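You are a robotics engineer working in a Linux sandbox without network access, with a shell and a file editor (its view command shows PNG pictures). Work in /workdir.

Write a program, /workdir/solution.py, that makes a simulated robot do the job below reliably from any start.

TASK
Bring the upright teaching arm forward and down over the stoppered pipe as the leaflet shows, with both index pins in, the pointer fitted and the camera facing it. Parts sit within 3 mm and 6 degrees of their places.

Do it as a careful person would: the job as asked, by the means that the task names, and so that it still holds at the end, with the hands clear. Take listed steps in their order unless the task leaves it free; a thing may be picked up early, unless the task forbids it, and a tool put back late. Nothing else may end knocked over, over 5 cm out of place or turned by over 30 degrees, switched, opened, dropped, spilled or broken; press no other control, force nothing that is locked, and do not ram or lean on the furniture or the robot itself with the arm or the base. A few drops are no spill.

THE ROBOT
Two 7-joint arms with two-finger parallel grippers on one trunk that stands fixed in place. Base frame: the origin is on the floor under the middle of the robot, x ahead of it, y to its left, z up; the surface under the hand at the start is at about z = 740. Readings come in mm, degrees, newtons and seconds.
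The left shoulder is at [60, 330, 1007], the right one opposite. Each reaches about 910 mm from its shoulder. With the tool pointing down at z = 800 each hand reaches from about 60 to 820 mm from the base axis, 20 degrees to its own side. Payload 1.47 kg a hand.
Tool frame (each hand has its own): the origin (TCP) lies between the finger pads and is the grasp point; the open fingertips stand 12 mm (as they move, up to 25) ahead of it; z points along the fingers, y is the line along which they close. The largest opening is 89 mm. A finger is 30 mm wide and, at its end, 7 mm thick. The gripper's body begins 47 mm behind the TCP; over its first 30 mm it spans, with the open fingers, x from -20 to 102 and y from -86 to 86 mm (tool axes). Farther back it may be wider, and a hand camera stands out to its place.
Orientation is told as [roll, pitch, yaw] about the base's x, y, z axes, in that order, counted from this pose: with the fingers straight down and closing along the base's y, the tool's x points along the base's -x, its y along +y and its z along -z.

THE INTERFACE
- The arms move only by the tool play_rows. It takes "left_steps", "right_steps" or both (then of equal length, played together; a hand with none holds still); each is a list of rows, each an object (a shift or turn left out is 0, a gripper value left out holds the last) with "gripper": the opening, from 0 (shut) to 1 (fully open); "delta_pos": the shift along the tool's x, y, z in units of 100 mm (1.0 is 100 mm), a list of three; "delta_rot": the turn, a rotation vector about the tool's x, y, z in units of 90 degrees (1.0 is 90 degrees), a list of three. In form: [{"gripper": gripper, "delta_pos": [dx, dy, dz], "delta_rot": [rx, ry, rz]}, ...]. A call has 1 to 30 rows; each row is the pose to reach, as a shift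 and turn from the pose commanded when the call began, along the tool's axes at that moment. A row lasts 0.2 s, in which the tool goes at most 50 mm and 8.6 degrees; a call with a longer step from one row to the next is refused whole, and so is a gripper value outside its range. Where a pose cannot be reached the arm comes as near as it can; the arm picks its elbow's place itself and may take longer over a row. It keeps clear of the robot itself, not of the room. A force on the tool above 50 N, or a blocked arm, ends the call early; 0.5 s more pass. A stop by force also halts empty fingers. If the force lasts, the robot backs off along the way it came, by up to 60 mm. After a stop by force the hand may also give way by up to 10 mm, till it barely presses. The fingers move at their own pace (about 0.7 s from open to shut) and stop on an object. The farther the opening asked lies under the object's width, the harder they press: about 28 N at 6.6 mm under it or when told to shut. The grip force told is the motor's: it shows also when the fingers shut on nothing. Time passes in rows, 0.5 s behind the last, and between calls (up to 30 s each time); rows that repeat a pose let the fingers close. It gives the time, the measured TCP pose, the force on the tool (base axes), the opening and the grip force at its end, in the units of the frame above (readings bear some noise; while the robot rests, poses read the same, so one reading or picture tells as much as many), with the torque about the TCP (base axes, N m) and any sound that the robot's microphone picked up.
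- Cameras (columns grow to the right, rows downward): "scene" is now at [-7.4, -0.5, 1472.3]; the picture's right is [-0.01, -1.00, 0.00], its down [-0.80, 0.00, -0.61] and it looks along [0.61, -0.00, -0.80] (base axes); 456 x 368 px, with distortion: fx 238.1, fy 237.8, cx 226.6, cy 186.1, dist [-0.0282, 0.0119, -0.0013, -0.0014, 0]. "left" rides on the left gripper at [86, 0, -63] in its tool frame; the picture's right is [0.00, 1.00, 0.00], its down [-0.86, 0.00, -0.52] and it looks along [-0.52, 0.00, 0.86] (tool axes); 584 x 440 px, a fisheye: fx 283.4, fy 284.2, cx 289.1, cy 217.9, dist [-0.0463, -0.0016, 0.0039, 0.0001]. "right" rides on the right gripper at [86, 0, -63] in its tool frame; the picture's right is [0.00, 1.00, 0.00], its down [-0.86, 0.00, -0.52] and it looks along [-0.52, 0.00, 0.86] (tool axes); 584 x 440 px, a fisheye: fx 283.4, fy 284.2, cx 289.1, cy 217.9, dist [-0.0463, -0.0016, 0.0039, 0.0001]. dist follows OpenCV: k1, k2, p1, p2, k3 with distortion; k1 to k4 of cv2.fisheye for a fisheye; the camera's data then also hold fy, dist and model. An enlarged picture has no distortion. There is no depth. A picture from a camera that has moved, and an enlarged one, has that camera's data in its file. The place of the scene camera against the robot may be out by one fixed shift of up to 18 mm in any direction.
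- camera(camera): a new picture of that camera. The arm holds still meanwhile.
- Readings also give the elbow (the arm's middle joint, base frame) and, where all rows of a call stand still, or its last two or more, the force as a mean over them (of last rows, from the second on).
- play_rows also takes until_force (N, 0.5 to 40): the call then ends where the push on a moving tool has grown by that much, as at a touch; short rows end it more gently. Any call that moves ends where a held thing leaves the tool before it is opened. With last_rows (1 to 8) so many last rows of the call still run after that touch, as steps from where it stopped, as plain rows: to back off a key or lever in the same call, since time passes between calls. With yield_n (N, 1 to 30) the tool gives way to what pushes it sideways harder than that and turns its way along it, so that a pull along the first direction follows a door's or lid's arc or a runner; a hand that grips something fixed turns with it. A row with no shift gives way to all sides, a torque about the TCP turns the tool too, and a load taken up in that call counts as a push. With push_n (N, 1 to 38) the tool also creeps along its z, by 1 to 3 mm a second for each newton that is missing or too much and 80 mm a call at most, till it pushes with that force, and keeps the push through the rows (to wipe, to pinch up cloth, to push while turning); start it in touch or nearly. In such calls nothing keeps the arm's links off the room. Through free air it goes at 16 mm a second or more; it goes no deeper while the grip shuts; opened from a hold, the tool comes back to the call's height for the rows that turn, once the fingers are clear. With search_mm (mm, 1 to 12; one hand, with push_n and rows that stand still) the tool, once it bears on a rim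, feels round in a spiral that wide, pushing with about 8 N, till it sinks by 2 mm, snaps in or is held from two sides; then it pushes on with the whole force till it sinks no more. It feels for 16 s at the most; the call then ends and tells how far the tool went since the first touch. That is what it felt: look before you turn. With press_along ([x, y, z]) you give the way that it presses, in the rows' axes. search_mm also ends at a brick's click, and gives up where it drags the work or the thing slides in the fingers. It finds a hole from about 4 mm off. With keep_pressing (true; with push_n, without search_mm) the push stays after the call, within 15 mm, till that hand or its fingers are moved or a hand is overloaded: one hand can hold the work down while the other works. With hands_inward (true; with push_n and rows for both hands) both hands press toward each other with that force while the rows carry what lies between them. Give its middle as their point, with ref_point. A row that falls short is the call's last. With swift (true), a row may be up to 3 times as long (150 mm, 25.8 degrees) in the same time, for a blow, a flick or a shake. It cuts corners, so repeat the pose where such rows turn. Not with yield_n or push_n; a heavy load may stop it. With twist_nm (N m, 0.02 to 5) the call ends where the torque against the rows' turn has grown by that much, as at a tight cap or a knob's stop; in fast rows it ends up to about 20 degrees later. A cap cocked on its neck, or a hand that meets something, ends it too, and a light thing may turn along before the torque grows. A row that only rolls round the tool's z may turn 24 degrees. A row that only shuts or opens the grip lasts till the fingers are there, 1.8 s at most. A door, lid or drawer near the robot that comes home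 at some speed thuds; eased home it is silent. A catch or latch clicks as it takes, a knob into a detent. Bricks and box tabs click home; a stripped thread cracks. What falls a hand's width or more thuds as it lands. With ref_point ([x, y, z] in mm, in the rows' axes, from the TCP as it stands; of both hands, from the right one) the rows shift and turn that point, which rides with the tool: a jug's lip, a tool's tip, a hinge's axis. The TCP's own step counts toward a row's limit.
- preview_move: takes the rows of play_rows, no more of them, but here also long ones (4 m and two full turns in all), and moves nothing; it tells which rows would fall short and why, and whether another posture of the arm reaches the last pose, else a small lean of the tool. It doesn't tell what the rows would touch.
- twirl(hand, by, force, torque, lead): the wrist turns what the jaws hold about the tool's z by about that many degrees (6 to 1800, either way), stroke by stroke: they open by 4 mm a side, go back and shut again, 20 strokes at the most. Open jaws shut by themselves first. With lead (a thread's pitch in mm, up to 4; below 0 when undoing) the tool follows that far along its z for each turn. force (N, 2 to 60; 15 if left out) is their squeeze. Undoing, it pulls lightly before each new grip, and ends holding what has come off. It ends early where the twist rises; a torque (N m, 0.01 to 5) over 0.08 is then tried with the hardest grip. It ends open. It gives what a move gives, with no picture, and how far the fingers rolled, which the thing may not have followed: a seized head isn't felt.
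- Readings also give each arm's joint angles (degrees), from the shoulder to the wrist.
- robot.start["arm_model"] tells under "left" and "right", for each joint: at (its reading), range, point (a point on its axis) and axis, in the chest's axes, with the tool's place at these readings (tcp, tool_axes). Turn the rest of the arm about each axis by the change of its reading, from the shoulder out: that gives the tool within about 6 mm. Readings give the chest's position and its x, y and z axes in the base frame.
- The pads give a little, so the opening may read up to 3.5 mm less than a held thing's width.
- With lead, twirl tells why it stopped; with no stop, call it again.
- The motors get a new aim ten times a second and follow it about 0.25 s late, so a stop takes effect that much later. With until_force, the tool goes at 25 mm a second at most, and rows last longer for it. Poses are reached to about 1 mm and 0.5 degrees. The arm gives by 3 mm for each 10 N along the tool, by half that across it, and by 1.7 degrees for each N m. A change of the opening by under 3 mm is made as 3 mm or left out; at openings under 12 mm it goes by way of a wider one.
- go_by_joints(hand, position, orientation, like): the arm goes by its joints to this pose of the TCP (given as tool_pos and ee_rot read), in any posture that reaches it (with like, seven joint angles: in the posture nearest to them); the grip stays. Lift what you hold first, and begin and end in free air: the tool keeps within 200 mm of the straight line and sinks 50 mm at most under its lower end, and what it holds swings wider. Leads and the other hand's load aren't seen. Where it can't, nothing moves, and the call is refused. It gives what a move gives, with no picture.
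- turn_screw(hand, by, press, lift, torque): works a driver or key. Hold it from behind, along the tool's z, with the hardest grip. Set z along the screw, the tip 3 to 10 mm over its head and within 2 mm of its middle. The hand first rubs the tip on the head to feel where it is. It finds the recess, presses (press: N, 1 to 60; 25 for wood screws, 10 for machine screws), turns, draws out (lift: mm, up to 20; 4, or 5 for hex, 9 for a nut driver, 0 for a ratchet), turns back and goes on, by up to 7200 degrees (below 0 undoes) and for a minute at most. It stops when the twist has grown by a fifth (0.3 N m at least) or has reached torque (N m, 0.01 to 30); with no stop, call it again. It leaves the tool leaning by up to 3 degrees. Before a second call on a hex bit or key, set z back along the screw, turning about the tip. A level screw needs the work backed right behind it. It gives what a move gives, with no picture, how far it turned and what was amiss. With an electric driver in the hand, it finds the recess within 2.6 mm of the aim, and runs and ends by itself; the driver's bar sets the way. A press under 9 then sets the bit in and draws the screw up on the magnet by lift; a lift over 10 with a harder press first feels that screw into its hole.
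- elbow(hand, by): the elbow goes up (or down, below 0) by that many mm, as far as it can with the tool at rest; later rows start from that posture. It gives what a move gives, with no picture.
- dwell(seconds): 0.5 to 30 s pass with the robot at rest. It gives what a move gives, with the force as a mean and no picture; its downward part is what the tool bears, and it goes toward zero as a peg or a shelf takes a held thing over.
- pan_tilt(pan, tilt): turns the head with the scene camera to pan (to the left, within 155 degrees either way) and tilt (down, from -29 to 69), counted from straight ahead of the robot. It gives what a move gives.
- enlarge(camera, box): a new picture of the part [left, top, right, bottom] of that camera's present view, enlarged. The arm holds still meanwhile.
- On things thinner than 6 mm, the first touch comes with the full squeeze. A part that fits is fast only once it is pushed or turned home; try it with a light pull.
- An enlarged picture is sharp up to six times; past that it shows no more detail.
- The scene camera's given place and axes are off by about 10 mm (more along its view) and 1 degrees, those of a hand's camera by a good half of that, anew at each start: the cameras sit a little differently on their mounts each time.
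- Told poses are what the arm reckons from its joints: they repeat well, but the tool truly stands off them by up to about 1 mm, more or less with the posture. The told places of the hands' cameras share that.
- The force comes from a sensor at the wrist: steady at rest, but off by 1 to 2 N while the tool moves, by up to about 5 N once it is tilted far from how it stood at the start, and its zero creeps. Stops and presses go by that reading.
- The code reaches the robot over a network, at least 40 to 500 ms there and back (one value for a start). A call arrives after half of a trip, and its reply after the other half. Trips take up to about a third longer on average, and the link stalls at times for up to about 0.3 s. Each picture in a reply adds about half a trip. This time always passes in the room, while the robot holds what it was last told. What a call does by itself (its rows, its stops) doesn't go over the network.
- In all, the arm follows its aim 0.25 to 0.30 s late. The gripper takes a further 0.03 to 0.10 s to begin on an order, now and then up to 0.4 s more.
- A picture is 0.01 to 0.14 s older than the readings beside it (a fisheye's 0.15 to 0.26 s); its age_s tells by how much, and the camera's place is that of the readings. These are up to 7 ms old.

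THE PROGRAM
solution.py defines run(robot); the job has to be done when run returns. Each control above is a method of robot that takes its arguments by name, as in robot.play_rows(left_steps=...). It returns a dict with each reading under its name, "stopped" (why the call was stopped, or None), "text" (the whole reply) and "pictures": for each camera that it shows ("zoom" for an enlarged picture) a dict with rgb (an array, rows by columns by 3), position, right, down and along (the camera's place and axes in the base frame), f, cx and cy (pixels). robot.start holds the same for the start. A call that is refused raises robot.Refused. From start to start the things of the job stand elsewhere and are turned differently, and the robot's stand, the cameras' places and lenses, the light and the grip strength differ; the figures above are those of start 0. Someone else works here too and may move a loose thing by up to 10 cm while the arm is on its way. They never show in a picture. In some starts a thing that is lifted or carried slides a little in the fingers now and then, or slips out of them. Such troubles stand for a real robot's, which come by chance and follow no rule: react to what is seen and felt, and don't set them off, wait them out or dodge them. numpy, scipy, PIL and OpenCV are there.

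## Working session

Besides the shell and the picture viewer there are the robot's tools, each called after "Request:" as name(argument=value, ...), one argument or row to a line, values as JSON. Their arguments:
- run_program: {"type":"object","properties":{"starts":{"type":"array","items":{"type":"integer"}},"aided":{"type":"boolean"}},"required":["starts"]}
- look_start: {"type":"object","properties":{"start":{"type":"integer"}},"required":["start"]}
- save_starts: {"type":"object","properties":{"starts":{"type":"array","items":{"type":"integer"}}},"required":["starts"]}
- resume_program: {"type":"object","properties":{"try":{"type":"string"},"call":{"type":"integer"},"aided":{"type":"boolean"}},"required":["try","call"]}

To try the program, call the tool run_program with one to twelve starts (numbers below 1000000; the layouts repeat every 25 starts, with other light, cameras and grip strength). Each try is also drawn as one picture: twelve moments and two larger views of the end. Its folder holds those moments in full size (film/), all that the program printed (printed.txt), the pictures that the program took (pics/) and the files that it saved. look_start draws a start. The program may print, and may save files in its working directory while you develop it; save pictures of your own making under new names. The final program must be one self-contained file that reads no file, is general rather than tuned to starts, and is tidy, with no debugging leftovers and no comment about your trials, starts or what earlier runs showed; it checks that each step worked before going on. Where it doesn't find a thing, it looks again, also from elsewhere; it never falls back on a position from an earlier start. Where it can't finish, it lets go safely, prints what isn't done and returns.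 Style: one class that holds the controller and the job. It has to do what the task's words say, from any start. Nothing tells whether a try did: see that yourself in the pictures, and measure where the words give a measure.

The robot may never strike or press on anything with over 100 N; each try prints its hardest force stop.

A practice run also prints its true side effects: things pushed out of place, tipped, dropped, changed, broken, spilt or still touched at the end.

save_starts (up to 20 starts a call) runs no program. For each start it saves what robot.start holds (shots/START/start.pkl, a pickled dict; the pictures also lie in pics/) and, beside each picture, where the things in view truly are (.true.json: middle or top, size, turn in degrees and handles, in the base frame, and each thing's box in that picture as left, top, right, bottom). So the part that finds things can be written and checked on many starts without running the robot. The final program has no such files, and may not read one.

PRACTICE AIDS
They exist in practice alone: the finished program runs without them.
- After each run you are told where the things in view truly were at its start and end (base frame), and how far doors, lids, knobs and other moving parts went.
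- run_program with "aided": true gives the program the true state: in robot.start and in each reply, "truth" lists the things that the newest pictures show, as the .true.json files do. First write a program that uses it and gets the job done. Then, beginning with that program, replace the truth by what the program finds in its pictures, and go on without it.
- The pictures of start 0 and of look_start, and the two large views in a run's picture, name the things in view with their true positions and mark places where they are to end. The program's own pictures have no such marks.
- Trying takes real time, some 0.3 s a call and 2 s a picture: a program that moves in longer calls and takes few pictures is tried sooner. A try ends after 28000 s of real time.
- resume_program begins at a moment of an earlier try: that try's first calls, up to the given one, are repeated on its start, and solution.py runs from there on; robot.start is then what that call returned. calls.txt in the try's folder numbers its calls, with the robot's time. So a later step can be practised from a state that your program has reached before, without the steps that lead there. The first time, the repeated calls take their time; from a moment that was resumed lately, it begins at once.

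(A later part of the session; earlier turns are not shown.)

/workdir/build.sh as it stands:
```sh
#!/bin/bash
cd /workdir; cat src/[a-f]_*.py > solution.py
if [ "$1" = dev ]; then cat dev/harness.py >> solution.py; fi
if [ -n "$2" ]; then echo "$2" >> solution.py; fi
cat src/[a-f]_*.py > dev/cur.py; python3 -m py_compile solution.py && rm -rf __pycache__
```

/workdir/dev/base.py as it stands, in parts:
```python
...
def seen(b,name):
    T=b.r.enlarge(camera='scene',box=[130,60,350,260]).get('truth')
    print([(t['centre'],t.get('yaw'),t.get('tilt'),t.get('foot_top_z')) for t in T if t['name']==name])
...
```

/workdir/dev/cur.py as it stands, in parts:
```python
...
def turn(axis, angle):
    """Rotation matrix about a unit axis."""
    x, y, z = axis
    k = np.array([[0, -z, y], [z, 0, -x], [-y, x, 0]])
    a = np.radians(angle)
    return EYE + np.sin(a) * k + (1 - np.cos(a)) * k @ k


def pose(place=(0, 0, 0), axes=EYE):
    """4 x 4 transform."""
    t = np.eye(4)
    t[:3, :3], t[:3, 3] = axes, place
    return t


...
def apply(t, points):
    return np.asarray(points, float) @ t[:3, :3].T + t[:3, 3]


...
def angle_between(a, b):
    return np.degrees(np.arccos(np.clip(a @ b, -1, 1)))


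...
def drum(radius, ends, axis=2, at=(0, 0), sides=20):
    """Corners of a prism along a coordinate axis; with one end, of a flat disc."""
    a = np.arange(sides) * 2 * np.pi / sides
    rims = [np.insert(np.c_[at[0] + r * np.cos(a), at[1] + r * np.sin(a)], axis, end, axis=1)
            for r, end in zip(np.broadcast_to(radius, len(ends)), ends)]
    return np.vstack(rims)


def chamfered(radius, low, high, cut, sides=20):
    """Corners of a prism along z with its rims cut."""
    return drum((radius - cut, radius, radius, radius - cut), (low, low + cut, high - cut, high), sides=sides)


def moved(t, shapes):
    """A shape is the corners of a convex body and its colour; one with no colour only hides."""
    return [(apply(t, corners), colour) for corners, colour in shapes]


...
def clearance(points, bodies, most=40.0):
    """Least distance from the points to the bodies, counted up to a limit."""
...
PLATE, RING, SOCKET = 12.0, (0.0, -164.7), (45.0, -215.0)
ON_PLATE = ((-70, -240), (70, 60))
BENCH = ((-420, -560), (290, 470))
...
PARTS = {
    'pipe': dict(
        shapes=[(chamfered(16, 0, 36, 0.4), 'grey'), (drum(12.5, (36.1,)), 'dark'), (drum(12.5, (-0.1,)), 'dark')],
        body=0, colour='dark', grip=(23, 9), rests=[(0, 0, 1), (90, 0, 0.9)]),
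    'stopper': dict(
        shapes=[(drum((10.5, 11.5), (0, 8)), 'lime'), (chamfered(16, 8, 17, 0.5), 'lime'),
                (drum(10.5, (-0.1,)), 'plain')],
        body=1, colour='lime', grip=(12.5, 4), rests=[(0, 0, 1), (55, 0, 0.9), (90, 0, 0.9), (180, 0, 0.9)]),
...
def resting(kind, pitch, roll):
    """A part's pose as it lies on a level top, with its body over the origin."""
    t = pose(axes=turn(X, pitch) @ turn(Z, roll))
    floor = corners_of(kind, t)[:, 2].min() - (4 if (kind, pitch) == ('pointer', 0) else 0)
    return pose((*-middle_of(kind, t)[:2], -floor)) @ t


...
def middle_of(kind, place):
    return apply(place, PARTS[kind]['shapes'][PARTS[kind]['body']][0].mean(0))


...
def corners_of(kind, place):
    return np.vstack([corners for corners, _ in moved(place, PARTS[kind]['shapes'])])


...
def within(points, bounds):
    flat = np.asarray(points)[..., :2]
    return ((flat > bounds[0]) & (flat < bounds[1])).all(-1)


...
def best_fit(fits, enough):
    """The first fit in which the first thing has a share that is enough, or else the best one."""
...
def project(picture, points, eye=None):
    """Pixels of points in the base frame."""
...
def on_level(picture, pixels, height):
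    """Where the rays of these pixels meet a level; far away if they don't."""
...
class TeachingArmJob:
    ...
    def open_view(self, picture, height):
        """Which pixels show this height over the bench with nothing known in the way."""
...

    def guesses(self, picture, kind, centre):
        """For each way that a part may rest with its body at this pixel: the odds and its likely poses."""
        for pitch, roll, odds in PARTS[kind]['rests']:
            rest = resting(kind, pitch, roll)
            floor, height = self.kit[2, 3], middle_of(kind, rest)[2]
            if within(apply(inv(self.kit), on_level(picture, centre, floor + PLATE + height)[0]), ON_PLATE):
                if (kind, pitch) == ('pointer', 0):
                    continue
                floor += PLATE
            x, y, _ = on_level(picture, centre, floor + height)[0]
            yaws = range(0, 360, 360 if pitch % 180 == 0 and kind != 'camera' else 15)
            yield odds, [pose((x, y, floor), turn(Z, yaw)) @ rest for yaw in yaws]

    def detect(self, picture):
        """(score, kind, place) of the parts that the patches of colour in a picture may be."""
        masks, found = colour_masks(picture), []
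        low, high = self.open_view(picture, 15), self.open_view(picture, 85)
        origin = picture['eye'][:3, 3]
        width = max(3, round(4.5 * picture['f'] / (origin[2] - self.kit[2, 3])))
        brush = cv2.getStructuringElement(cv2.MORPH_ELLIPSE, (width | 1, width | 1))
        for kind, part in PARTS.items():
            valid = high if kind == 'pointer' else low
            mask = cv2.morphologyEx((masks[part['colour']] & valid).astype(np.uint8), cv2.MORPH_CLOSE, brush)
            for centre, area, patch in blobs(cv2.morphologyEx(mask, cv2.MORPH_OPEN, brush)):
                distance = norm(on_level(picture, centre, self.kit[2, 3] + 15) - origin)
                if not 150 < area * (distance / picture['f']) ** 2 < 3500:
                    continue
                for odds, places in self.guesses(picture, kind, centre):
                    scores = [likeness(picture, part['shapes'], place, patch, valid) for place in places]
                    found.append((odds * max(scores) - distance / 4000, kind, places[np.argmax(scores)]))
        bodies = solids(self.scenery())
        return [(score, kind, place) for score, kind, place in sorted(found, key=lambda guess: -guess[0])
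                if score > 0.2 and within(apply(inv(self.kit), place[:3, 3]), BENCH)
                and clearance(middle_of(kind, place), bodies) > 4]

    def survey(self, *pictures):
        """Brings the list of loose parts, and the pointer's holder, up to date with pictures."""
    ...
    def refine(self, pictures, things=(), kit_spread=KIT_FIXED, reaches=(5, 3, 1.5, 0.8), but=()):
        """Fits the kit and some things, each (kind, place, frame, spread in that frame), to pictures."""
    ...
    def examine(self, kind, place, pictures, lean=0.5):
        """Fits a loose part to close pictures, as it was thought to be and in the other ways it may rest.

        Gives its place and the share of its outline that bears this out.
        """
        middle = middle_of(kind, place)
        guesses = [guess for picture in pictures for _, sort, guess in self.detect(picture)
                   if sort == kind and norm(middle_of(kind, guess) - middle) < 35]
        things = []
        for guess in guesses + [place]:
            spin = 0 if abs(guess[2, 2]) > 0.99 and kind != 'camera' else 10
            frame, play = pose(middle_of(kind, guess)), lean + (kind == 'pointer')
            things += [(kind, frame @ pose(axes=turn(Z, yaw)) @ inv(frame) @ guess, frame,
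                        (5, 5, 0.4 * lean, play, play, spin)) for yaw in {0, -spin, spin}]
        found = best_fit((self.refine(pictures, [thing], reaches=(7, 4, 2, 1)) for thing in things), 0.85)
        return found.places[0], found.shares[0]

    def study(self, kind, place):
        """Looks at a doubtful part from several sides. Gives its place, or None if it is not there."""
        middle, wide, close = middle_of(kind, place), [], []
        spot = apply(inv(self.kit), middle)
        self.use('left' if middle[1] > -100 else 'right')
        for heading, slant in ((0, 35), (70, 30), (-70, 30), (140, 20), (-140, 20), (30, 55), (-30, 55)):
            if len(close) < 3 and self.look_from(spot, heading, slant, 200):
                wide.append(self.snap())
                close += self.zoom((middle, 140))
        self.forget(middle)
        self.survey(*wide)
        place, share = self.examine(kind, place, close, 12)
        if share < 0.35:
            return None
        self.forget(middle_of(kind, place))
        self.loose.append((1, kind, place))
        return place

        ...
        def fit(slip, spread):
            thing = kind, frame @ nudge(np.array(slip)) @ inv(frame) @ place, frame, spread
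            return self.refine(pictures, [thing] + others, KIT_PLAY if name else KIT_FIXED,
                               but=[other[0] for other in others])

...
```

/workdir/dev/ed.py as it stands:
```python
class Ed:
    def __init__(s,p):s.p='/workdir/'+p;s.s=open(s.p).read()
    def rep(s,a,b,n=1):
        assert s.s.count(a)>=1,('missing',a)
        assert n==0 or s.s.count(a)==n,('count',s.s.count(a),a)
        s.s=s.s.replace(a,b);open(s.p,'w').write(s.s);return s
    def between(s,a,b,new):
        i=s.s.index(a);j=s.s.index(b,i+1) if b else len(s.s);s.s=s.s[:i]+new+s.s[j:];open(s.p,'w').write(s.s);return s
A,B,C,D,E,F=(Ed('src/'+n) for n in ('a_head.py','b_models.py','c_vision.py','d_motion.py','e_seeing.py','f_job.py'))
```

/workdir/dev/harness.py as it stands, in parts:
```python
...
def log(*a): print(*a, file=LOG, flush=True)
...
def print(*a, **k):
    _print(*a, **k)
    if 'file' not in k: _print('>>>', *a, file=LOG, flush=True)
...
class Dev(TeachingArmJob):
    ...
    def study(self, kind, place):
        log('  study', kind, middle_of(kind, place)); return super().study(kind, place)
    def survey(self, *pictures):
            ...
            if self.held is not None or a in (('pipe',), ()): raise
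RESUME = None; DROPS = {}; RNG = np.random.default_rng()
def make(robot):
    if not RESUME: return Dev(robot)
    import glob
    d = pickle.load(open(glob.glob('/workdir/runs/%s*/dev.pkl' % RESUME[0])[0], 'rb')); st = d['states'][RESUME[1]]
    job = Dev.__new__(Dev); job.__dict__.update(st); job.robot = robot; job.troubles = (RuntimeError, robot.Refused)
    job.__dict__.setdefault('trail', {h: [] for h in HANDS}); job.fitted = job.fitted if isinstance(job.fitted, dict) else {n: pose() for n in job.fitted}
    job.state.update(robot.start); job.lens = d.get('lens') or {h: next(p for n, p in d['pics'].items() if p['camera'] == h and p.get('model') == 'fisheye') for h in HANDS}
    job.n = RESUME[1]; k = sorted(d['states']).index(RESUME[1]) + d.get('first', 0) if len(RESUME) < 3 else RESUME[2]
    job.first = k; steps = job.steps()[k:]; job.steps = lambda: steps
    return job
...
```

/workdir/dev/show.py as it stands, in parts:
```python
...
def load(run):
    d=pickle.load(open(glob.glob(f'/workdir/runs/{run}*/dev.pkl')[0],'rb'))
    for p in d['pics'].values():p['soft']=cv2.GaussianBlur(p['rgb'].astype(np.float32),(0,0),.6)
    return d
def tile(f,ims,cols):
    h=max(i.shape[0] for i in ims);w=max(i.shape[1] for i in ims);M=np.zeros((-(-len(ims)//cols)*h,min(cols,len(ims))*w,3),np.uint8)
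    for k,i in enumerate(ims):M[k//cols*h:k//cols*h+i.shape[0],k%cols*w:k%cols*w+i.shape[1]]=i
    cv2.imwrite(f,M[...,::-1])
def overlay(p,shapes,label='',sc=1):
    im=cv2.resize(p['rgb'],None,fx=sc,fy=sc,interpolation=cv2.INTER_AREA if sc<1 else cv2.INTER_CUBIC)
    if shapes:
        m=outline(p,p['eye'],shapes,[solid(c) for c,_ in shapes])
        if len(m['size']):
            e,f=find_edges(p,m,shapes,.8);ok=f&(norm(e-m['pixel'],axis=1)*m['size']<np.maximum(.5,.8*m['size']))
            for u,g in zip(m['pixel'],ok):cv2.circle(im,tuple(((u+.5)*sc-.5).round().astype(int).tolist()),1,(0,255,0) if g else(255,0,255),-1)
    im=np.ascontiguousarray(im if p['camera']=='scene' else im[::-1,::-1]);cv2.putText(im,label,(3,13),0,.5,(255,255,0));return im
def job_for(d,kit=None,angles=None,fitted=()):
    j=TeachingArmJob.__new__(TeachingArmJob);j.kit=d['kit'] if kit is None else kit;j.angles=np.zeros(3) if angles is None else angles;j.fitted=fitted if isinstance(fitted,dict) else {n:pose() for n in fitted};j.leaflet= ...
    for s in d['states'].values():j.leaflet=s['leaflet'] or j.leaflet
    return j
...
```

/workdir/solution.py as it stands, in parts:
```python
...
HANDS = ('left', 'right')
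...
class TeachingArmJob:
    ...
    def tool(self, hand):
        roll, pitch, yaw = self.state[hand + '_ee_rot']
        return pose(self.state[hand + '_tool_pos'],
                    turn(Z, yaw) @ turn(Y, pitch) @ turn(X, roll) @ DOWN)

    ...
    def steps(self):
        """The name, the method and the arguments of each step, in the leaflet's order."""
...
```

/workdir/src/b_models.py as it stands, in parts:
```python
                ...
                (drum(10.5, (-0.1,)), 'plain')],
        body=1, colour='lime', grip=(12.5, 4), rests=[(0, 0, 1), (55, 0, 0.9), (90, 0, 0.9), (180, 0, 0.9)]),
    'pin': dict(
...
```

View /workdir/m.png

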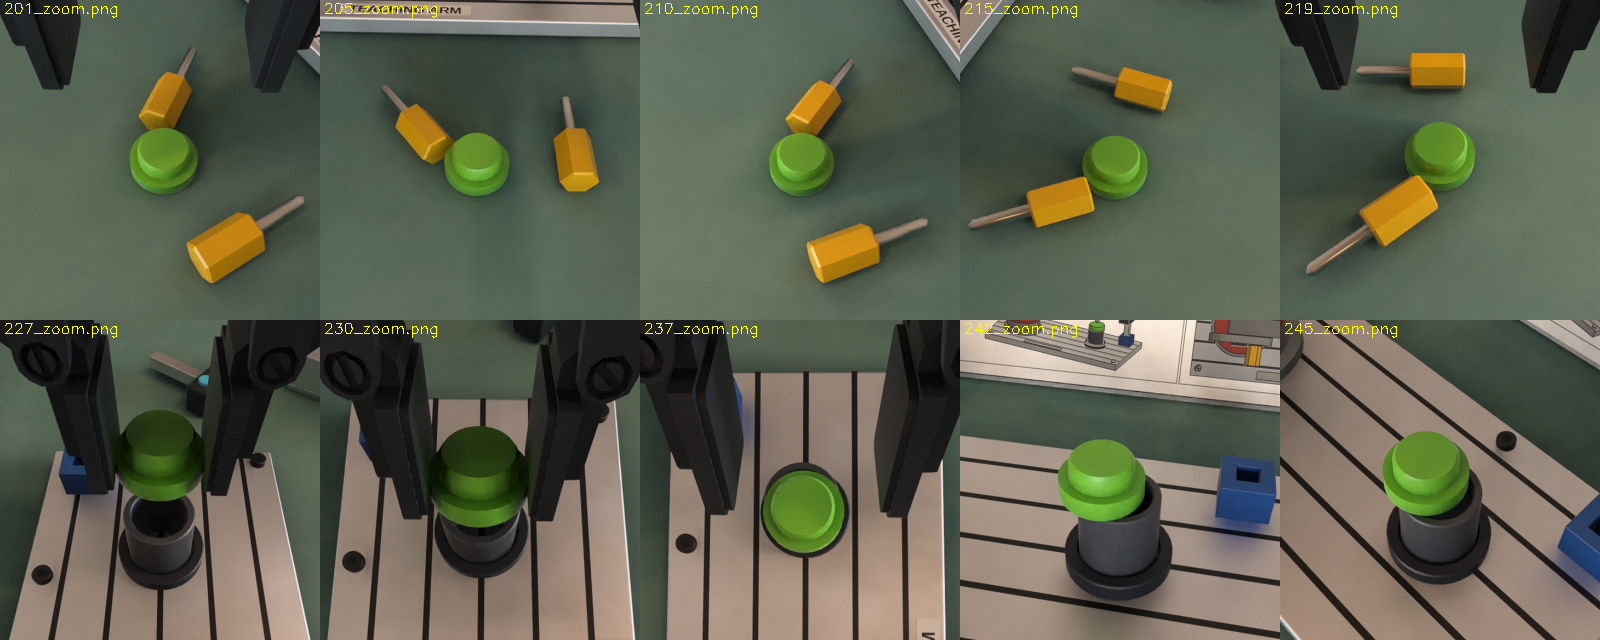

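```bash
cd /workdir; cp -r src dev/src_v3; python3 - <<'X'
exec(open('dev/ed.py').read())
B.rep("""        shapes=[(drum((10.5, 11.5), (0, 8)), 'lime'), (chamfered(16, 8, 17, 0.5), 'lime'),
                (drum(10.5, (-0.1,)), 'plain')],""","""        shapes=[(drum((10.5, 11.5), (0, 8)), 'shade'), (chamfered(16, 8, 17, 0.5), 'lime'),
                (drum(10.5, (-0.1,)), 'shade')],""")
E.between("    def guesses(self","    def detect(self",'''    def guesses(self, picture, kind, centre):
        """For each way that a part may rest with its body at this pixel: the odds and its likely poses."""
        floors = [(0, BENCH), (PLATE, ON_PLATE)]
        if kind == 'stopper' and 'pipe' in self.fitted:  # on the pipe's rim, or in its mouth
            floors += [(PLATE + top, np.add(RING, [[-half], [half]])) for top, half in ((36, 16), (28, 4))]
        for (pitch, roll, odds), (floor, bounds) in product(PARTS[kind]['rests'], floors):
            rest = pose(Z * (self.kit[2, 3] + floor)) @ resting(kind, pitch, roll)
            middle = on_level(picture, centre, middle_of(kind, rest)[2])[0]
            if within(apply(inv(self.kit), middle), bounds) and not (floor and (kind, pitch) == ('pointer', 0)):
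                yaws = range(0, 360, 360 if pitch % 180 == 0 and kind != 'camera' else 15)
                yield odds, [pose(middle * (1, 1, 0), turn(Z, yaw)) @ rest for yaw in yaws]

    def sunk(self, kind, place):
        """How far a part at this place would reach into the bench or the kit's plate."""
        corners = apply(inv(self.kit), corners_of(kind, place))
        return (PLATE * within(corners, np.add(ON_PLATE, [[8], [-8]])) - corners[:, 2]).max()

''')
E.rep("""        low, high = self.open_view(picture, 15), self.open_view(picture, 85)
""","""        low, high = self.open_view(picture, 15), self.open_view(picture, 85)
""")
E.rep("valid = high if kind == 'pointer' else low","valid = high if kind == 'pointer' else high | low if kind == 'stopper' else low")
E.rep("""                if score > 0.2 and within(apply(inv(self.kit), place[:3, 3]), BENCH)
                and clearance(middle_of(kind, place), bodies) > 4]""","""                if score > 0.2 and self.sunk(kind, place) < 3 and clearance(middle_of(kind, place), bodies) > 3]""")
F.rep("""        found = best_fit((self.refine(pictures, [thing], reaches=(7, 4, 2, 1)) for thing in things), 0.85)
        return found.places[0], found.shares[0]
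""","""        fits = (self.refine(pictures, [thing], reaches=(7, 4, 2, 1)) for thing in things)
        found = best_fit((fit for fit in fits if self.sunk(kind, fit.places[0]) < 3), 0.85)
        return (found.places[0], found.shares[0]) if found else (place, 0)
""")
F.rep("((0, 35), (70, 30), (-70, 30), (140, 20), (-140, 20), (30, 55), (-30, 55))","((0, 55), (70, 30), (-70, 30), (0, 30), (140, 20), (-140, 20), (40, 55))")
X
./build.sh; cat dev/t_sur.py
```

```text
# replay the first survey of recorded runs and compare with the truth
exec(open('/workdir/dev/t_ref.py').read().split("if __name__=='__main__':\n  S")[0])
import time
def one(f):
    run=f.split('/')[-2];d=load(run);j=job_for(d);n1=sorted(d['states'])[1]
    P=[p for n,p in d['pics'].items() if p['camera']!='scene' and n<=n1];T={}
    for p in P:
        p['eye']=p['tool']@d['eye'][p['camera']]
        for t in p['truth']:
            if t['name'].split()[-1] in PARTS:T[t['name'],tuple(np.round(np.array(t['centre'])/5))]=true_place(t,d['kit'][2,3])
    t0=time.time();j.survey(*P);out=[];T=list(T.values());used=set()
    for s,k,pl in j.loose:
        e=[norm(middle_of(k,pl)-middle_of(*t)) if t[0]==k else 999 for t in T];i=int(np.argmin(e))
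        ok=e[i]<15;used|={i for i,x in enumerate(e) if x<15}
        ang=angle_between(pl[:3,2],T[i][1][:3,2]) if k!='camera' else apart(pl,T[i][1])[1]
        out.append('%s%.2f/%.0f'%(k[:3],s,e[i])+('/%.0fdeg'%ang if ang>15 else '') if ok else 'PHANTOM %s %.2f %s'%(k,s,middle_of(k,pl).round()))
    return '%s %.0fs '%(run,time.time()-t0)+' '.join(out)+' '+' '.join('MISS %s %s'%(t[0],middle_of(*t).round()) for i,t in enumerate(T) if i not in used)
from multiprocessing import Pool
with Pool(2) as P:
    for l in P.imap(one,sorted(glob.glob('/workdir/runs/%s*/dev.pkl'%sys.argv[1]))):print(l,flush=True)
```

```bash
cd /workdir; python3 - <<'X'
exec(open('dev/ed.py').read())
E.between("    def guesses(self","    def detect(self",'''    def guesses(self, picture, kind, centre):
        """For each way that a part may rest with its body at this pixel: the odds and its likely poses."""
        floors = [(0, BENCH), (PLATE, ON_PLATE)]
        if kind == 'stopper' and 'pipe' in self.fitted:  # on the pipe's rim, or in its mouth
            floors += [(PLATE + top, np.add(RING, [[-half], [half]])) for top, half in ((36, 16), (28, 4))]
        for (pitch, roll, odds), (floor, bounds) in product(PARTS[kind]['rests'], floors):
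            rest = pose(Z * (self.kit[2, 3] + floor)) @ resting(kind, pitch, roll)
            middle = on_level(picture, centre, middle_of(kind, rest)[2])[0]
            if within(apply(inv(self.kit), middle), bounds) and not (floor and (kind, pitch) == ('pointer', 0)):
                yaws = range(0, 360, 360 if pitch % 180 == 0 and kind != 'camera' else 15)
                yield odds, [pose(middle * (1, 1, 0), turn(Z, yaw)) @ rest for yaw in yaws]

    def possible(self, kind, place):
        """Whether a part at this place would stay out of the bench, and out of the plate if it is on it."""
        place = inv(self.kit) @ place
        corners = corners_of(kind, place)
        over = within(corners, ON_PLATE) & within(middle_of(kind, place), ON_PLATE)
        return (corners[:, 2] > PLATE * over - 3).all()

''')
E.rep("self.sunk(kind, place) < 3 and","self.possible(kind, place) and")
F.rep("self.sunk(kind, fit.places[0]) < 3","self.possible(kind, fit.places[0])")
X
./build.sh; export OMP_NUM_THREADS=1; python3 dev/t_sur.py '02[5-8]' 2>&1 | cut -c1-220; sed -n 1,30p dev/t_ref.py
```

```text
025_start1 2s pin0.81/1 sto0.77/2 poi0.72/0 pip0.71/1 pin0.66/1 cam0.55/2 
025_start2 3s sto0.75/1 pin0.75/1 cam0.74/0 pip0.72/2 poi0.70/2 pin0.67/1 
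025_start4 2s pin0.76/1 poi0.75/1 pin0.75/2 pip0.71/3 sto0.71/1 cam0.60/3 
025_start5 3s poi0.85/1 pin0.81/3 sto0.77/2 pin0.76/2 pip0.67/3 cam0.60/2/91deg 
026_start10 3s poi0.81/2 pip0.78/1 pin0.75/3 pin0.69/2 sto0.63/8 cam0.63/3 
026_start25 2s pin0.80/1 poi0.78/2 sto0.75/3 pin0.75/1 pip0.63/1 cam0.53/1 
026_start34 2s sto0.75/0 poi0.75/1 cam0.73/2 pin0.73/3/174deg pin0.71/1 pip0.65/2 
026_start6 2s pin0.80/2 pin0.78/1 sto0.78/2 poi0.70/3 pip0.64/2 cam0.58/2 
026_start7 2s poi0.78/1 sto0.76/3 pip0.71/2 pin0.64/1 pin0.64/2 cam0.54/1 
026_start8 3s poi0.81/1 sto0.77/0 pin0.75/2 pin0.72/1 pip0.72/1 cam0.57/1 
027_start28 2s poi0.76/0 pin0.76/2 pin0.76/1 pip0.70/0 sto0.64/3 cam0.54/2/94deg 
027_start36 3s poi0.74/1 pip0.74/0 pin0.73/1 pin0.68/1 sto0.56/4 cam0.51/2/86deg 
027_start50 2s poi0.79/2 sto0.77/2 pin0.75/2 pin0.71/1 pip0.65/2 cam0.55/1 
027_start59 3s sto0.76/0 pin0.72/2 cam0.71/0 pin0.70/1/174deg pip0.70/2 poi0.68/1 
027_start7 3s poi0.78/1 sto0.76/0 pip0.71/1 pin0.66/2 pin0.64/1 cam0.55/1 
028_start29 3s poi0.74/1 pin0.73/1 pin0.72/0 sto0.71/0 pip0.68/0 cam0.59/4 
028_start61 2s poi0.73/1 pip0.68/0 pin0.66/2 pin0.63/2 sto0.55/6/55deg cam0.52/2/86deg 
# colour evidence at the true places of parts, over all recorded pictures
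exec(open('/workdir/dev/show.py').read().split("if __name__")[0])
import os,collections
def true_place(t,z0):
    k=t['name'].split()[-1];c=np.array(t['centre'],float)
    pitch=90 if t['tilt']>45 else 0
    yaw={'pin':t['yaw'],'camera':t['yaw']+90*(pitch>0)}.get(k,0)
    r=pose(axes=turn(Z,yaw))@resting(k,pitch,0)
    mid=apply(r,(0,0,max(c[:,2].max() for c,_ in PARTS[k]['shapes'])/2))
    return k,pose((c[0]-mid[0],c[1]-mid[1],z0))@r
if __name__=='__main__':
  S=collections.defaultdict(list)
  for f in sorted(glob.glob('/workdir/runs/02[5-7]*/dev.pkl')):
    run=f.split('/')[-2];d=load(run);j=job_for(d);n1=sorted(d['states'])[1];bodies=solids(j.scenery())
    for n,p in d['pics'].items():
        if p['camera']=='scene' or n>n1:continue
        p['eye']=p['tool']@d['eye'][p['camera']];m=colour_masks(p)
        for t in p['truth']:
            if t['name'].split()[-1] not in PARTS or t['name']=='yellow hose plug':continue
            k,pl=true_place(t,d['kit'][2,3]);pts=middle_of(k,pl)+box((-5,0,5),(-5,0,5),(-3,3));u=project(p,pts)
            if in_view(p,u).all() and not any(hidden(p['eye'][:3,3],pts,b,3).any() for b in bodies+p['fingers']):
                c,r=u.round().astype(int).T;mk=m['dark']|m['cyan'] if k in('pipe','camera') else m[PARTS[k]['shapes'][1][1]]
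                S[k].append((mk[r,c].mean(),run,n))
  for k,v in S.items():
    a=np.array([x[0] for x in v]);print(k,len(a),np.histogram(a,[0,.1,.2,.3,.5,.8,1.01])[0],[x[1:] for x in v if x[0]<.3][:8])
```

```bash
cd /workdir; cat > dev/t_exa.py <<'X'
# replay recorded examine calls against the truth
exec(open('/workdir/dev/t_ref.py').read().split("if __name__=='__main__':\n  S")[0])
import time
np.set_printoptions(precision=1)
def one(f):
    run=f.split('/')[-2];d=load(run);seen=set();out=[]
    for F in d['fits']:
        if F['who']!='examine' or tuple(F['pics']) in seen or not F['things'][0][0] in sys.argv[2:]:continue
        seen.add(tuple(F['pics']))
        if len(seen)>7:break
        j=job_for(d,F['kit'],F['angles'],F['fitted']);P=[d['pics'][n] for n in F['pics']];kind,place=F['things'][0][:2]
        j.survey(*P);L=[o for o in j.loose if o[1]==kind]
        if L:place=min(L,key=lambda o:norm(middle_of(kind,o[2])-middle_of(kind,place)))[2]
        r,s=j.examine(kind,place,P,12 if len(P)>1 else .5)
        c=apply(r,(0,0,max(c[:,2].max() for c,_ in PARTS[kind]['shapes'])/2))
        T=[t for t in P[0]['truth'] if t['name'].split()[-1]==kind];t=min(T,key=lambda t:norm(c-t['centre'])) if T else None
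        out.append('%s %s %s old%.2f new%.2f tilt%.0f '%(run,kind,F['pics'],max(G['out'][3][0] for G in d['fits'] if G['pics']==F['pics']),s,angle_between(r[:3,2],Z))+(str(c-t['centre'])+' true tilt %s'%t['tilt'] if t else ''))
    return '\n'.join(out)
from multiprocessing import Pool
with Pool(2) as P:
    for l in P.imap(one,sorted(glob.glob('/workdir/runs/%s*/dev.pkl'%sys.argv[1]))):
        if l:print(l,flush=True)
X
export OMP_NUM_THREADS=1; python3 dev/t_exa.py '02[5-8]' stopper
```

```text
025_start1 stopper [72] old0.89 new0.89 tilt0 [-0.1  1.   0.6] true tilt 0
025_start2 stopper [73] old0.86 new0.83 tilt0 [-1.2  0.5  0.3] true tilt 0
025_start4 stopper [72] old0.90 new0.90 tilt0 [-0.5  0.2  0.8] true tilt 0
025_start4 stopper [81] old0.90 new0.90 tilt0 [ 0.3 -0.5  0.8] true tilt 0
025_start5 stopper [67] old0.89 new0.89 tilt0 [-0.5 -0.2  1.3] true tilt 0
027_start28 stopper [82] old0.92 new0.90 tilt0 [0.2 0.9 1.3] true tilt 0
027_start50 stopper [91] old0.92 new0.92 tilt0 [-0.1 -0.1  0.1] true tilt 0
027_start59 stopper [88] old0.92 new0.92 tilt0 [ 0.9 -0.6  1. ] true tilt 0
027_start7 stopper [82] old0.89 new0.89 tilt0 [0.1 0.6 1.2] true tilt 0
027_start7 stopper [93] old0.35 new0.49 tilt55 [ 5.7 -1.   6.2] true tilt 180
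027_start7 stopper [103] old0.32 new0.49 tilt55 [ 6.1 -1.2  6.2] true tilt 180
027_start7 stopper [113] old0.35 new0.49 tilt55 [ 6.2 -0.9  6.2] true tilt 180
027_start7 stopper [123] old0.37 new0.50 tilt55 [ 6.  -0.4  5.2] true tilt 179
027_start7 stopper [133] old0.37 new0.49 tilt180 [ 0.1 -0.1  1.2] true tilt 180
028_start61 stopper [129] old0.92 new0.92 tilt0 [-0.6  0.1  0.9] true tilt 0
028_start61 stopper [145] old0.89 new0.89 tilt0 [0.1 0.1 0.9] true tilt 0
028_start61 stopper [160] old0.44 new0.93 tilt0 [-0.   0.3 -0.2] true tilt 0
028_start61 stopper [166, 170, 176] old0.13 new0.89 tilt2 [ 0.1 -0.2 -0.7] true tilt 0
028_start61 stopper [185] old0.47 new0.93 tilt0 [-0.1  0.1 -0.2] true tilt 0
028_start61 stopper [190, 194, 200] old0.23 new0.96 tilt1 [ 0.2 -0.2 -0.8] true tilt 0
028_start61 stopper [208] old0.07 new0.79 tilt0 [ 0.8 -0.5 -0.1] true tilt 0
```

```bash
cd /workdir; cat > /tmp/a.py <<'X'
exec(open('/workdir/dev/t_ref.py').read().split("if __name__=='__main__':\n  S")[0])
d=load('027_start7');ims=[]
for n in (93,133):
    F=next(F for F in d['fits'] if F['pics']==[n]);j=job_for(d,F['kit'],F['angles'],F['fitted']);p=d['pics'][n]
    t=[t for t in p['truth'] if 'stopper' in t['name']][0];print(t)
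    for pitch,yaw in ((180,0),(0,0)):
        pl=pose((*t['centre'][:2],j.kit[2,3]))@resting('stopper',pitch,0)
        th=('stopper',pl,pose(middle_of('stopper',pl)),(5,5,.2,.5,.5,0));o=j.refine([p],[th],reaches=(7,4,2,1))
        sh=moved(o.places[0],PARTS['stopper']['shapes']);u=project(p,middle_of('stopper',pl))[0]
        im=overlay(p,sh,'',3)[::-1,::-1];u=(u*3).astype(int);im=np.ascontiguousarray(im[u[1]-200:u[1]+200,u[0]-200:u[0]+200][::-1,::-1]);cv2.putText(im,'%d %.2f'%(pitch,o.shares[0]),(3,13),0,.5,(255,255,0));ims.append(im)
tile('m.png',ims,4)
X
python3 /tmp/a.py
```

```text
{'name': 'pipe stopper', 'centre': [575.0, -76.0, 760.0], 'size': [32.0, 32.0, 17.0], 'yaw': 144.0, 'tilt': 180, 'foot_top_z': [752.0, 769.0]}
{'name': 'pipe stopper', 'centre': [575.0, -78.0, 760.0], 'size': [32.0, 32.0, 17.0], 'yaw': 144.0, 'tilt': 180, 'foot_top_z': [752.0, 769.0]}
```

View /workdir/m.png

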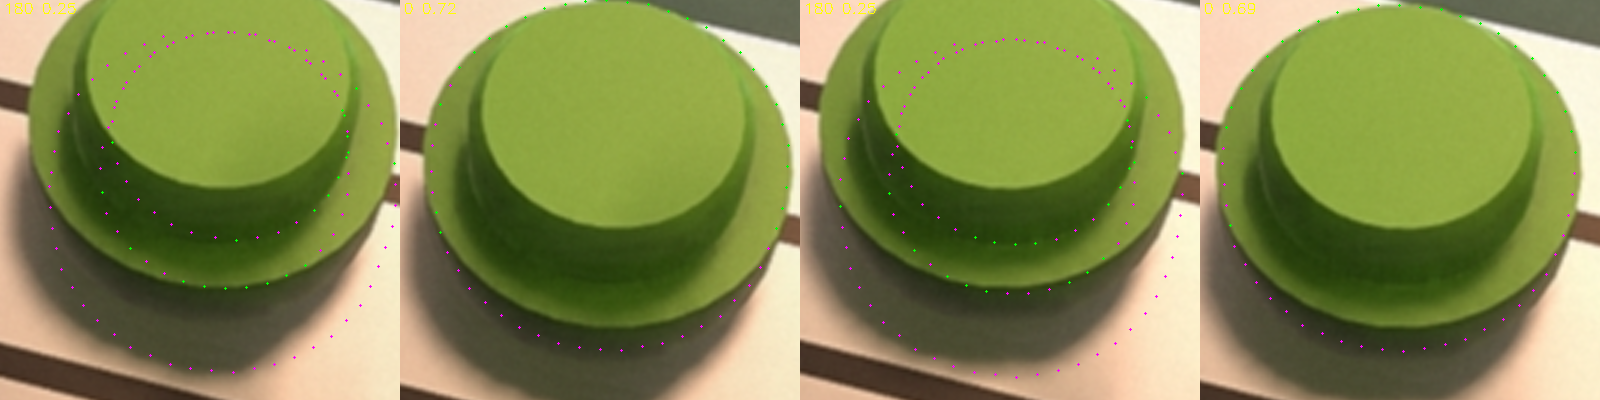

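```bash
cd /workdir; sed -i "s/j.kit\[2,3\]))@resting/j.kit[2,3]+12))@resting/" /tmp/a.py; python3 /tmp/a.py >/dev/null
```

```text
(no output)
```

View /workdir/m.png

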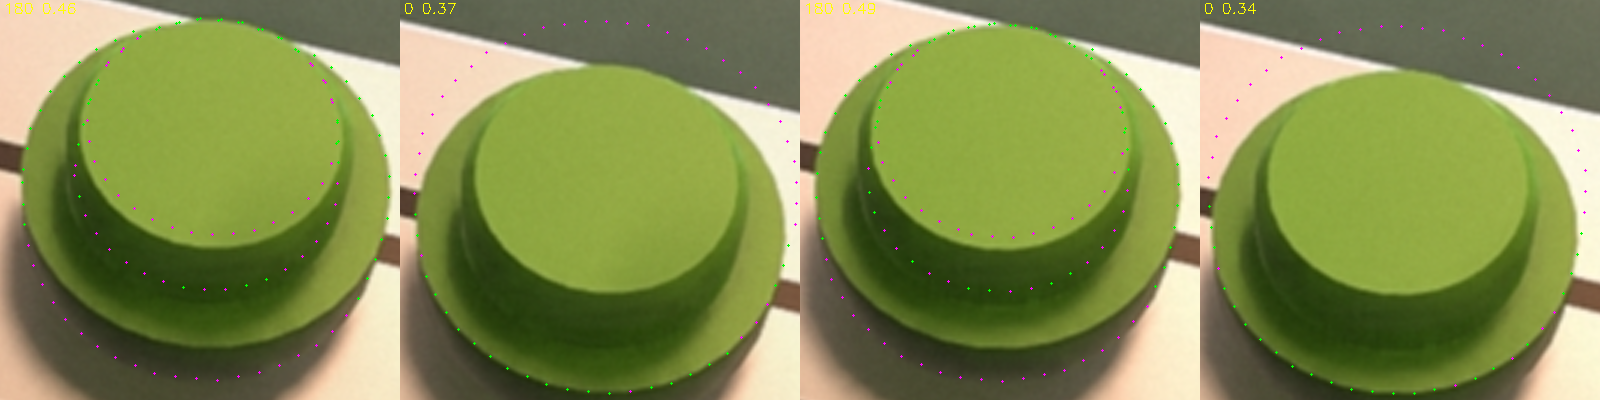

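```bash
cd /workdir; python3 - <<'X'
exec(open('dev/ed.py').read())
B.rep("""        shapes=[(drum((10.5, 11.5), (0, 8)), 'shade'), (chamfered(16, 8, 17, 0.5), 'lime'),
                (drum(10.5, (-0.1,)), 'shade')],""","""        shapes=[(drum((11.1, 12.1), (0, 8)), 'shade'), (chamfered(16, 8, 17, 0.5), 'lime'),
                (drum(11.1, (-0.1,)), 'shade'), (drum(15.8, (7.9,)), 'shade')],""")
X
./build.sh; python3 /tmp/a.py >/dev/null; export OMP_NUM_THREADS=1; python3 dev/t_exa.py '02[78]' stopper
```

```text
027_start28 stopper [82] old0.92 new0.92 tilt0 [0.2 0.9 1.3] true tilt 0
027_start50 stopper [91] old0.92 new0.94 tilt0 [-0.1 -0.2  0.1] true tilt 0
027_start59 stopper [88] old0.92 new0.94 tilt0 [ 0.8 -0.6  1. ] true tilt 0
027_start7 stopper [82] old0.89 new0.90 tilt0 [0.1 0.6 1.2] true tilt 0
027_start7 stopper [93] old0.35 new0.72 tilt180 [0.2 0.5 1.2] true tilt 180
027_start7 stopper [103] old0.32 new0.74 tilt180 [0.5 0.  1.2] true tilt 180
027_start7 stopper [113] old0.35 new0.74 tilt180 [0.4 0.2 1.2] true tilt 180
027_start7 stopper [123] old0.37 new0.72 tilt180 [0.5 0.7 0.2] true tilt 179
027_start7 stopper [133] old0.37 new0.72 tilt180 [0.7 0.  1.2] true tilt 180
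028_start61 stopper [129] old0.92 new0.94 tilt0 [-0.5  0.1  0.9] true tilt 0
028_start61 stopper [145] old0.89 new0.93 tilt0 [0.1 0.1 0.9] true tilt 0
028_start61 stopper [160] old0.44 new0.94 tilt0 [-0.   0.3 -0.2] true tilt 0
028_start61 stopper [166, 170, 176] old0.13 new0.90 tilt1 [ 0.1 -0.3 -0.7] true tilt 0
028_start61 stopper [185] old0.47 new0.93 tilt0 [-0.1  0.1 -0.2] true tilt 0
028_start61 stopper [190, 194, 200] old0.23 new0.94 tilt0 [ 0.2 -0.2 -0.7] true tilt 0
028_start61 stopper [208] old0.07 new0.77 tilt0 [ 0.7 -0.3 -0.1] true tilt 0
```

View /workdir/m.png

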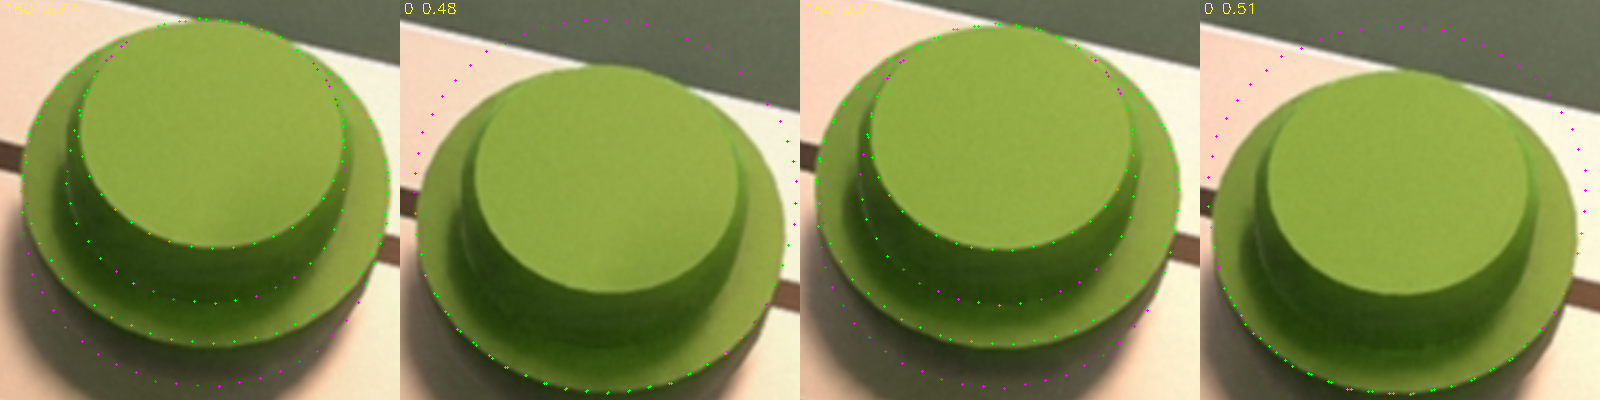

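```bash
cd /workdir; sed -i "s/(0, 0, 1), (55, 0, 0.9), (90, 0, 0.9), (180, 0, 0.9)/(0, 0, 1), (60, 0, 0.9), (90, 0, 0.9), (180, 0, 0.9)/" src/b_models.py; grep -n "STEP" runs/027_start7/log.txt | head -5; awk '/STEP install stopper/{on=1} on' runs/027_start7/log.txt | head -22 | cut -c1-170; sed -n 84,92p runs/027_start7/calls.txt | cut -c1-150; grep -n "STEP\|DROP" runs/028_start61/log.txt | head; grep -n -A6 "DROP stopper from \[624" runs/028_start61/log.txt | cut -c1-150
```

```text
1:STEP prepare call 0
35:STEP install pipe call 56
62:STEP install stopper call 78
STEP install stopper call 78
  pick stopper ('left', (array([ 1. ,  0.3, -0. ]), 7, 0), 54) 0.5s
  #79 t114 go l 0  [568.2 -84.3 848.4] [  0.   4. -74.] F [-0.1  0.3  0.2] op 39.5 J [47, 47, -11, 67, 6, 69, 143] dJ2  
  #80 t115 go l 0  [476.3 -36.9 839.3] [  0.   7. -75.] F [0.2 0.3 0.5] op 39.5 J [51, 29, -10, 99, 1, 58, 147] dJ0  
  #81 t116 pl l 1  [476.2 -36.9 838.4] [  0.   7. -75.] F [-0.1  0.3  0. ] op 53.6 J [51, 29, -10, 99, 1, 58, 147]   
  fit6 examine [82] ['stopper', array([ 0.1, -0.2, -0. ,  0. ,  0. ,  0. ])] share [88.9  0.   0.   0.   0. ]
  examine stopper (array([475.1, -26.4, 749.1]), array([ 0., -0.,  1.]), array([0., 1., 0.])) TRUE [([475.0, -27.0, 748.0], 42.0, 0)]
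  #83 t118 pl l 3  [477.  -33.2 818.5] [  0.   7. -75.] F [0.  0.2 0.6] op 53.6 J [51, 30, -10, 101, 2, 55, 146]   
  #84 t121 pl l 13 {'until_force': 6} [476.2 -27.7 773.5] [  0.   7. -75.] F [0.  0.  0.2] op 53.6 J [50, 34, -10, 103, 2, 49, 146]   
  #85 t122 pl l 1  [476.2 -27.7 773.5] [  0.   7. -75.] F [-0.2 -0.1  0.4] op 36.9 J [50, 34, -10, 103, 2, 49, 146]   
  #86 t123 pl l 1  [476.2 -27.7 773.6] [  0.   7. -75.] F [-0.4  0.2  0.1] op 32.0 J [50, 34, -10, 103, 2, 49, 146]   
  #87 t125 pl l 8  [476.2 -27.8 829. ] [  0.   7. -75.] F [-0.3  0.2  0.1] op 32.0 J [51, 28, -10, 102, 1, 56, 146]   
  #88 t127 go l 0  [549.  -64.8 914.1] [  -0.    6. -105.] F [0.2 0.5 0. ] op 32.0 J [48, 37, -10, 74, 1, 72, 114] dJ1  
  #89 t128 go l 0  [575.4 -75.2 969.8] [   1.    6. -123.] F [-2.1  0.2  1.9] op 0.0 J [46, 41, -11, 59, 1, 80, 96] dJ13 stopped (left hand): the held thing left the tool
>>> Trying again: the stopper slipped out of the fingers.
  pick stopper ('left', (array([ 0.3, -1. , -0. ]), 0, -4), 38) 1.5s
  #91 t132 go l 0  [574.6 -82.4 850.8] [  -0.    0. -165.] F [0.4 0.5 0.3] op 0.0 J [45, 45, -9, 72, 7, 64, 50] dJ1  
  #92 t133 pl l 1  [574.6 -82.4 850.8] [  -0.    0. -165.] F [0.5 0.3 0.4] op 38.0 J [45, 45, -9, 72, 7, 64, 50]   
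  fit7 examine [93] ['stopper', array([ 1.7, -0. , -0. ,  0. ,  0. , -0. ])] share [34.9  0.   0.   0.   0. ]
  examine stopper (array([580.1, -75.1, 761.2]), array([ 0., -0.,  1.]), array([0., 1., 0.])) TRUE [([575.0, -76.0, 760.0], 144.0, 180)]
  #94 t134 pl l 3  [576.9 -76.5 831.2] [  -0.    0. -165.] F [ 0.1 -0.2  0.5] op 38.0 J [44, 46, -9, 74, 7, 61, 50]   
  #95 t138 pl l 13 {'until_force': 6} [576.8 -75.9 786. ] [  -0.    0. -165.] F [0.2 0.3 0.3] op 38.0 J [44, 49, -8, 75, 7, 56, 49]   
84 121.1 s play_rows
85 122.1 s play_rows
86 123.0 s play_rows
87 125.2 s play_rows
88 126.9 s go_by_joints
89 128.2 s go_by_joints
90 128.3 s camera
91 131.8 s go_by_joints
92 132.9 s play_rows
1:STEP prepare call 0
38:STEP install pipe call 59
56:  DROP pipe from [476.8 -11.7 785.8] pace 22
79:  DROP pipe from [569.8 -16.8 789.4] pace 22
131:STEP install stopper call 121
148:  DROP stopper from [621.4  -3.5 811.7] pace 27
166:  DROP stopper from [624.6 -11.5 810. ] pace 20
1429:>>> STEP FAILED ('stopper',) the stopper could not be picked up
1430:STEP swing 0 call 872
1448:STEP swing 1 call 893
166:  DROP stopper from [624.6 -11.5 810. ] pace 20
167-  #152 t281 pl l 4  [621.8 -14.5 843.9] [ 0. -0. 30.] F [-0.1  0.1 -0.1] op 41.5 J [37, 45, -9, 73, 7, 63, -122]   
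168-  #153 t282 pl l 1  [621.8 -14.5 843.9] [ 0. -0. 30.] F [-0.1  0.2  0. ] op 0.0 J [37, 45, -9, 73, 7, 63, -122]   
169->>> Trying again: the stopper slipped out of the fingers.
170-  #154 t284 go l 0  [572.1 -15.  941.9] [-0.  6.  0.] F [-0.2  0.6  0.1] op 0.0 J [37, 36, -6, 71, 7, 79, -150] dJ4  
171-  #155 t286 pl l 1  [571.8 -15.1 941.7] [-0.  6.  0.] F [-0.2  0.5  0. ] op 88.7 J [37, 36, -6, 71, 7, 79, -150]   
172-  survey [156] poi0.73[562, -174, 838]/0 pin0.66[460, 97, 749]/90 cam0.52[403, -137, 800]/0 pin0.64[551, 242, 749]/90 sto0.42[656, -18, 765]/0 TRU
```

```bash
cd /workdir; python3 - <<'X'
exec(open('dev/ed.py').read())
H=Ed('dev/harness.py')
H.rep("    job.first = k;","""    if LOST:
        job.aim = {h: job.tool(h) for h in HANDS}; job.loose = [o for o in job.loose if o[1] != LOST]; job.trail = {h: [] for h in HANDS}; job.kind = LOST
    job.first = k;""")
H.rep("steps = job.steps()[k:];","steps = job.steps()[k:k + COUNT];")
H.rep("RESUME = None;","RESUME = None; LOST = None; COUNT = 99;")
H.rep("        log('  study', kind,","        self.studies = getattr(self, 'studies', 0) + 1\n        if self.studies > 8: raise SystemError('too many studies')\n        log('  study', kind,")
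X
./build.sh dev "RESUME=('027_start7',78); LOST='stopper'; COUNT=1"; tail -3 solution.py
```

```text
        _print('real %.0fs, robot %.0fs, %d calls' % (time.time() - t0, job.state['t'], job.n))
        pickle.dump(dict(pics={p['n']: slim(p) for p in job.pics}, fits=job.fits, states=job.states, eye=job.eye, told_eye=job.told_eye, kit=job.kit, first=getattr(job, 'first', 0), lens={h: slim(p) for h, p in job.lens.items()}), open('dev.pkl', 'wb'))
RESUME=('027_start7',78); LOST='stopper'; COUNT=1
```

Request:
resume_program(
  try="027_start7",
  call=89,
  aided=true,
)

```text
start 7: the program ran to its end; ended at 277 s after 92 calls; force stops 0; side effects: none; picture: runs/029_start7/film.png
truly, at the start (base frame, mm): index pin middle [528.0, 136.0, 748.0], turned -59.0 degrees; index pin middle [483.0, -80.0, 748.0], turned -83.0 degrees; practice pipe middle [440.0, 121.0, 758.0], turned 102.0 degrees; pipe stopper middle [475.0, -27.0, 748.0], turned 42.0 degrees; mast camera middle [465.0, -205.0, 752.0], turned -68.0 degrees; teach pointer middle [543.0, -249.0, 797.0], turned -94.0 degrees; teaching wrist middle [627.0, 60.0, 1039.0], turned to -0.0 degrees (shut -10.0, open 95.0); teaching forearm middle [657.0, 60.0, 973.0], turned to -0.0 degrees (shut -10.0, open 95.0); teaching upper arm middle [628.0, 60.0, 896.0], turned to -0.0 degrees (shut -10.0, open 55.0); tool holder middle [576.0, -252.0, 754.0], turned -94.0 degrees
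truly, at the end (base frame, mm): index pin middle [528.0, 136.0, 748.0], turned -59.0 degrees; index pin middle [483.0, -80.0, 748.0], turned -83.0 degrees; practice pipe middle [623.0, -104.0, 770.0], turned 116.0 degrees; pipe stopper middle [623.0, -104.0, 788.0], turned -99.0 degrees; mast camera middle [465.0, -205.0, 752.0], turned -68.0 degrees; teach pointer middle [543.0, -249.0, 797.0], turned -94.0 degrees
truly, parts that move: teaching wrist turns from -10 (shut) to 95 (open) degrees: -0 at the start, -0 to -0 on the way, -0 at the end; teaching forearm turns from -10 (shut) to 95 (open) degrees: -0 at the start, -0 to -0 on the way, -0 at the end; teaching upper arm turns from -10 (shut) to 55 (open) degrees: -0 at the start, -0 to -0 on the way, -0 at the end
The fingers missed the stopper.
The teaching arm is set up.
real 81s, robot 277s, 170 calls
```

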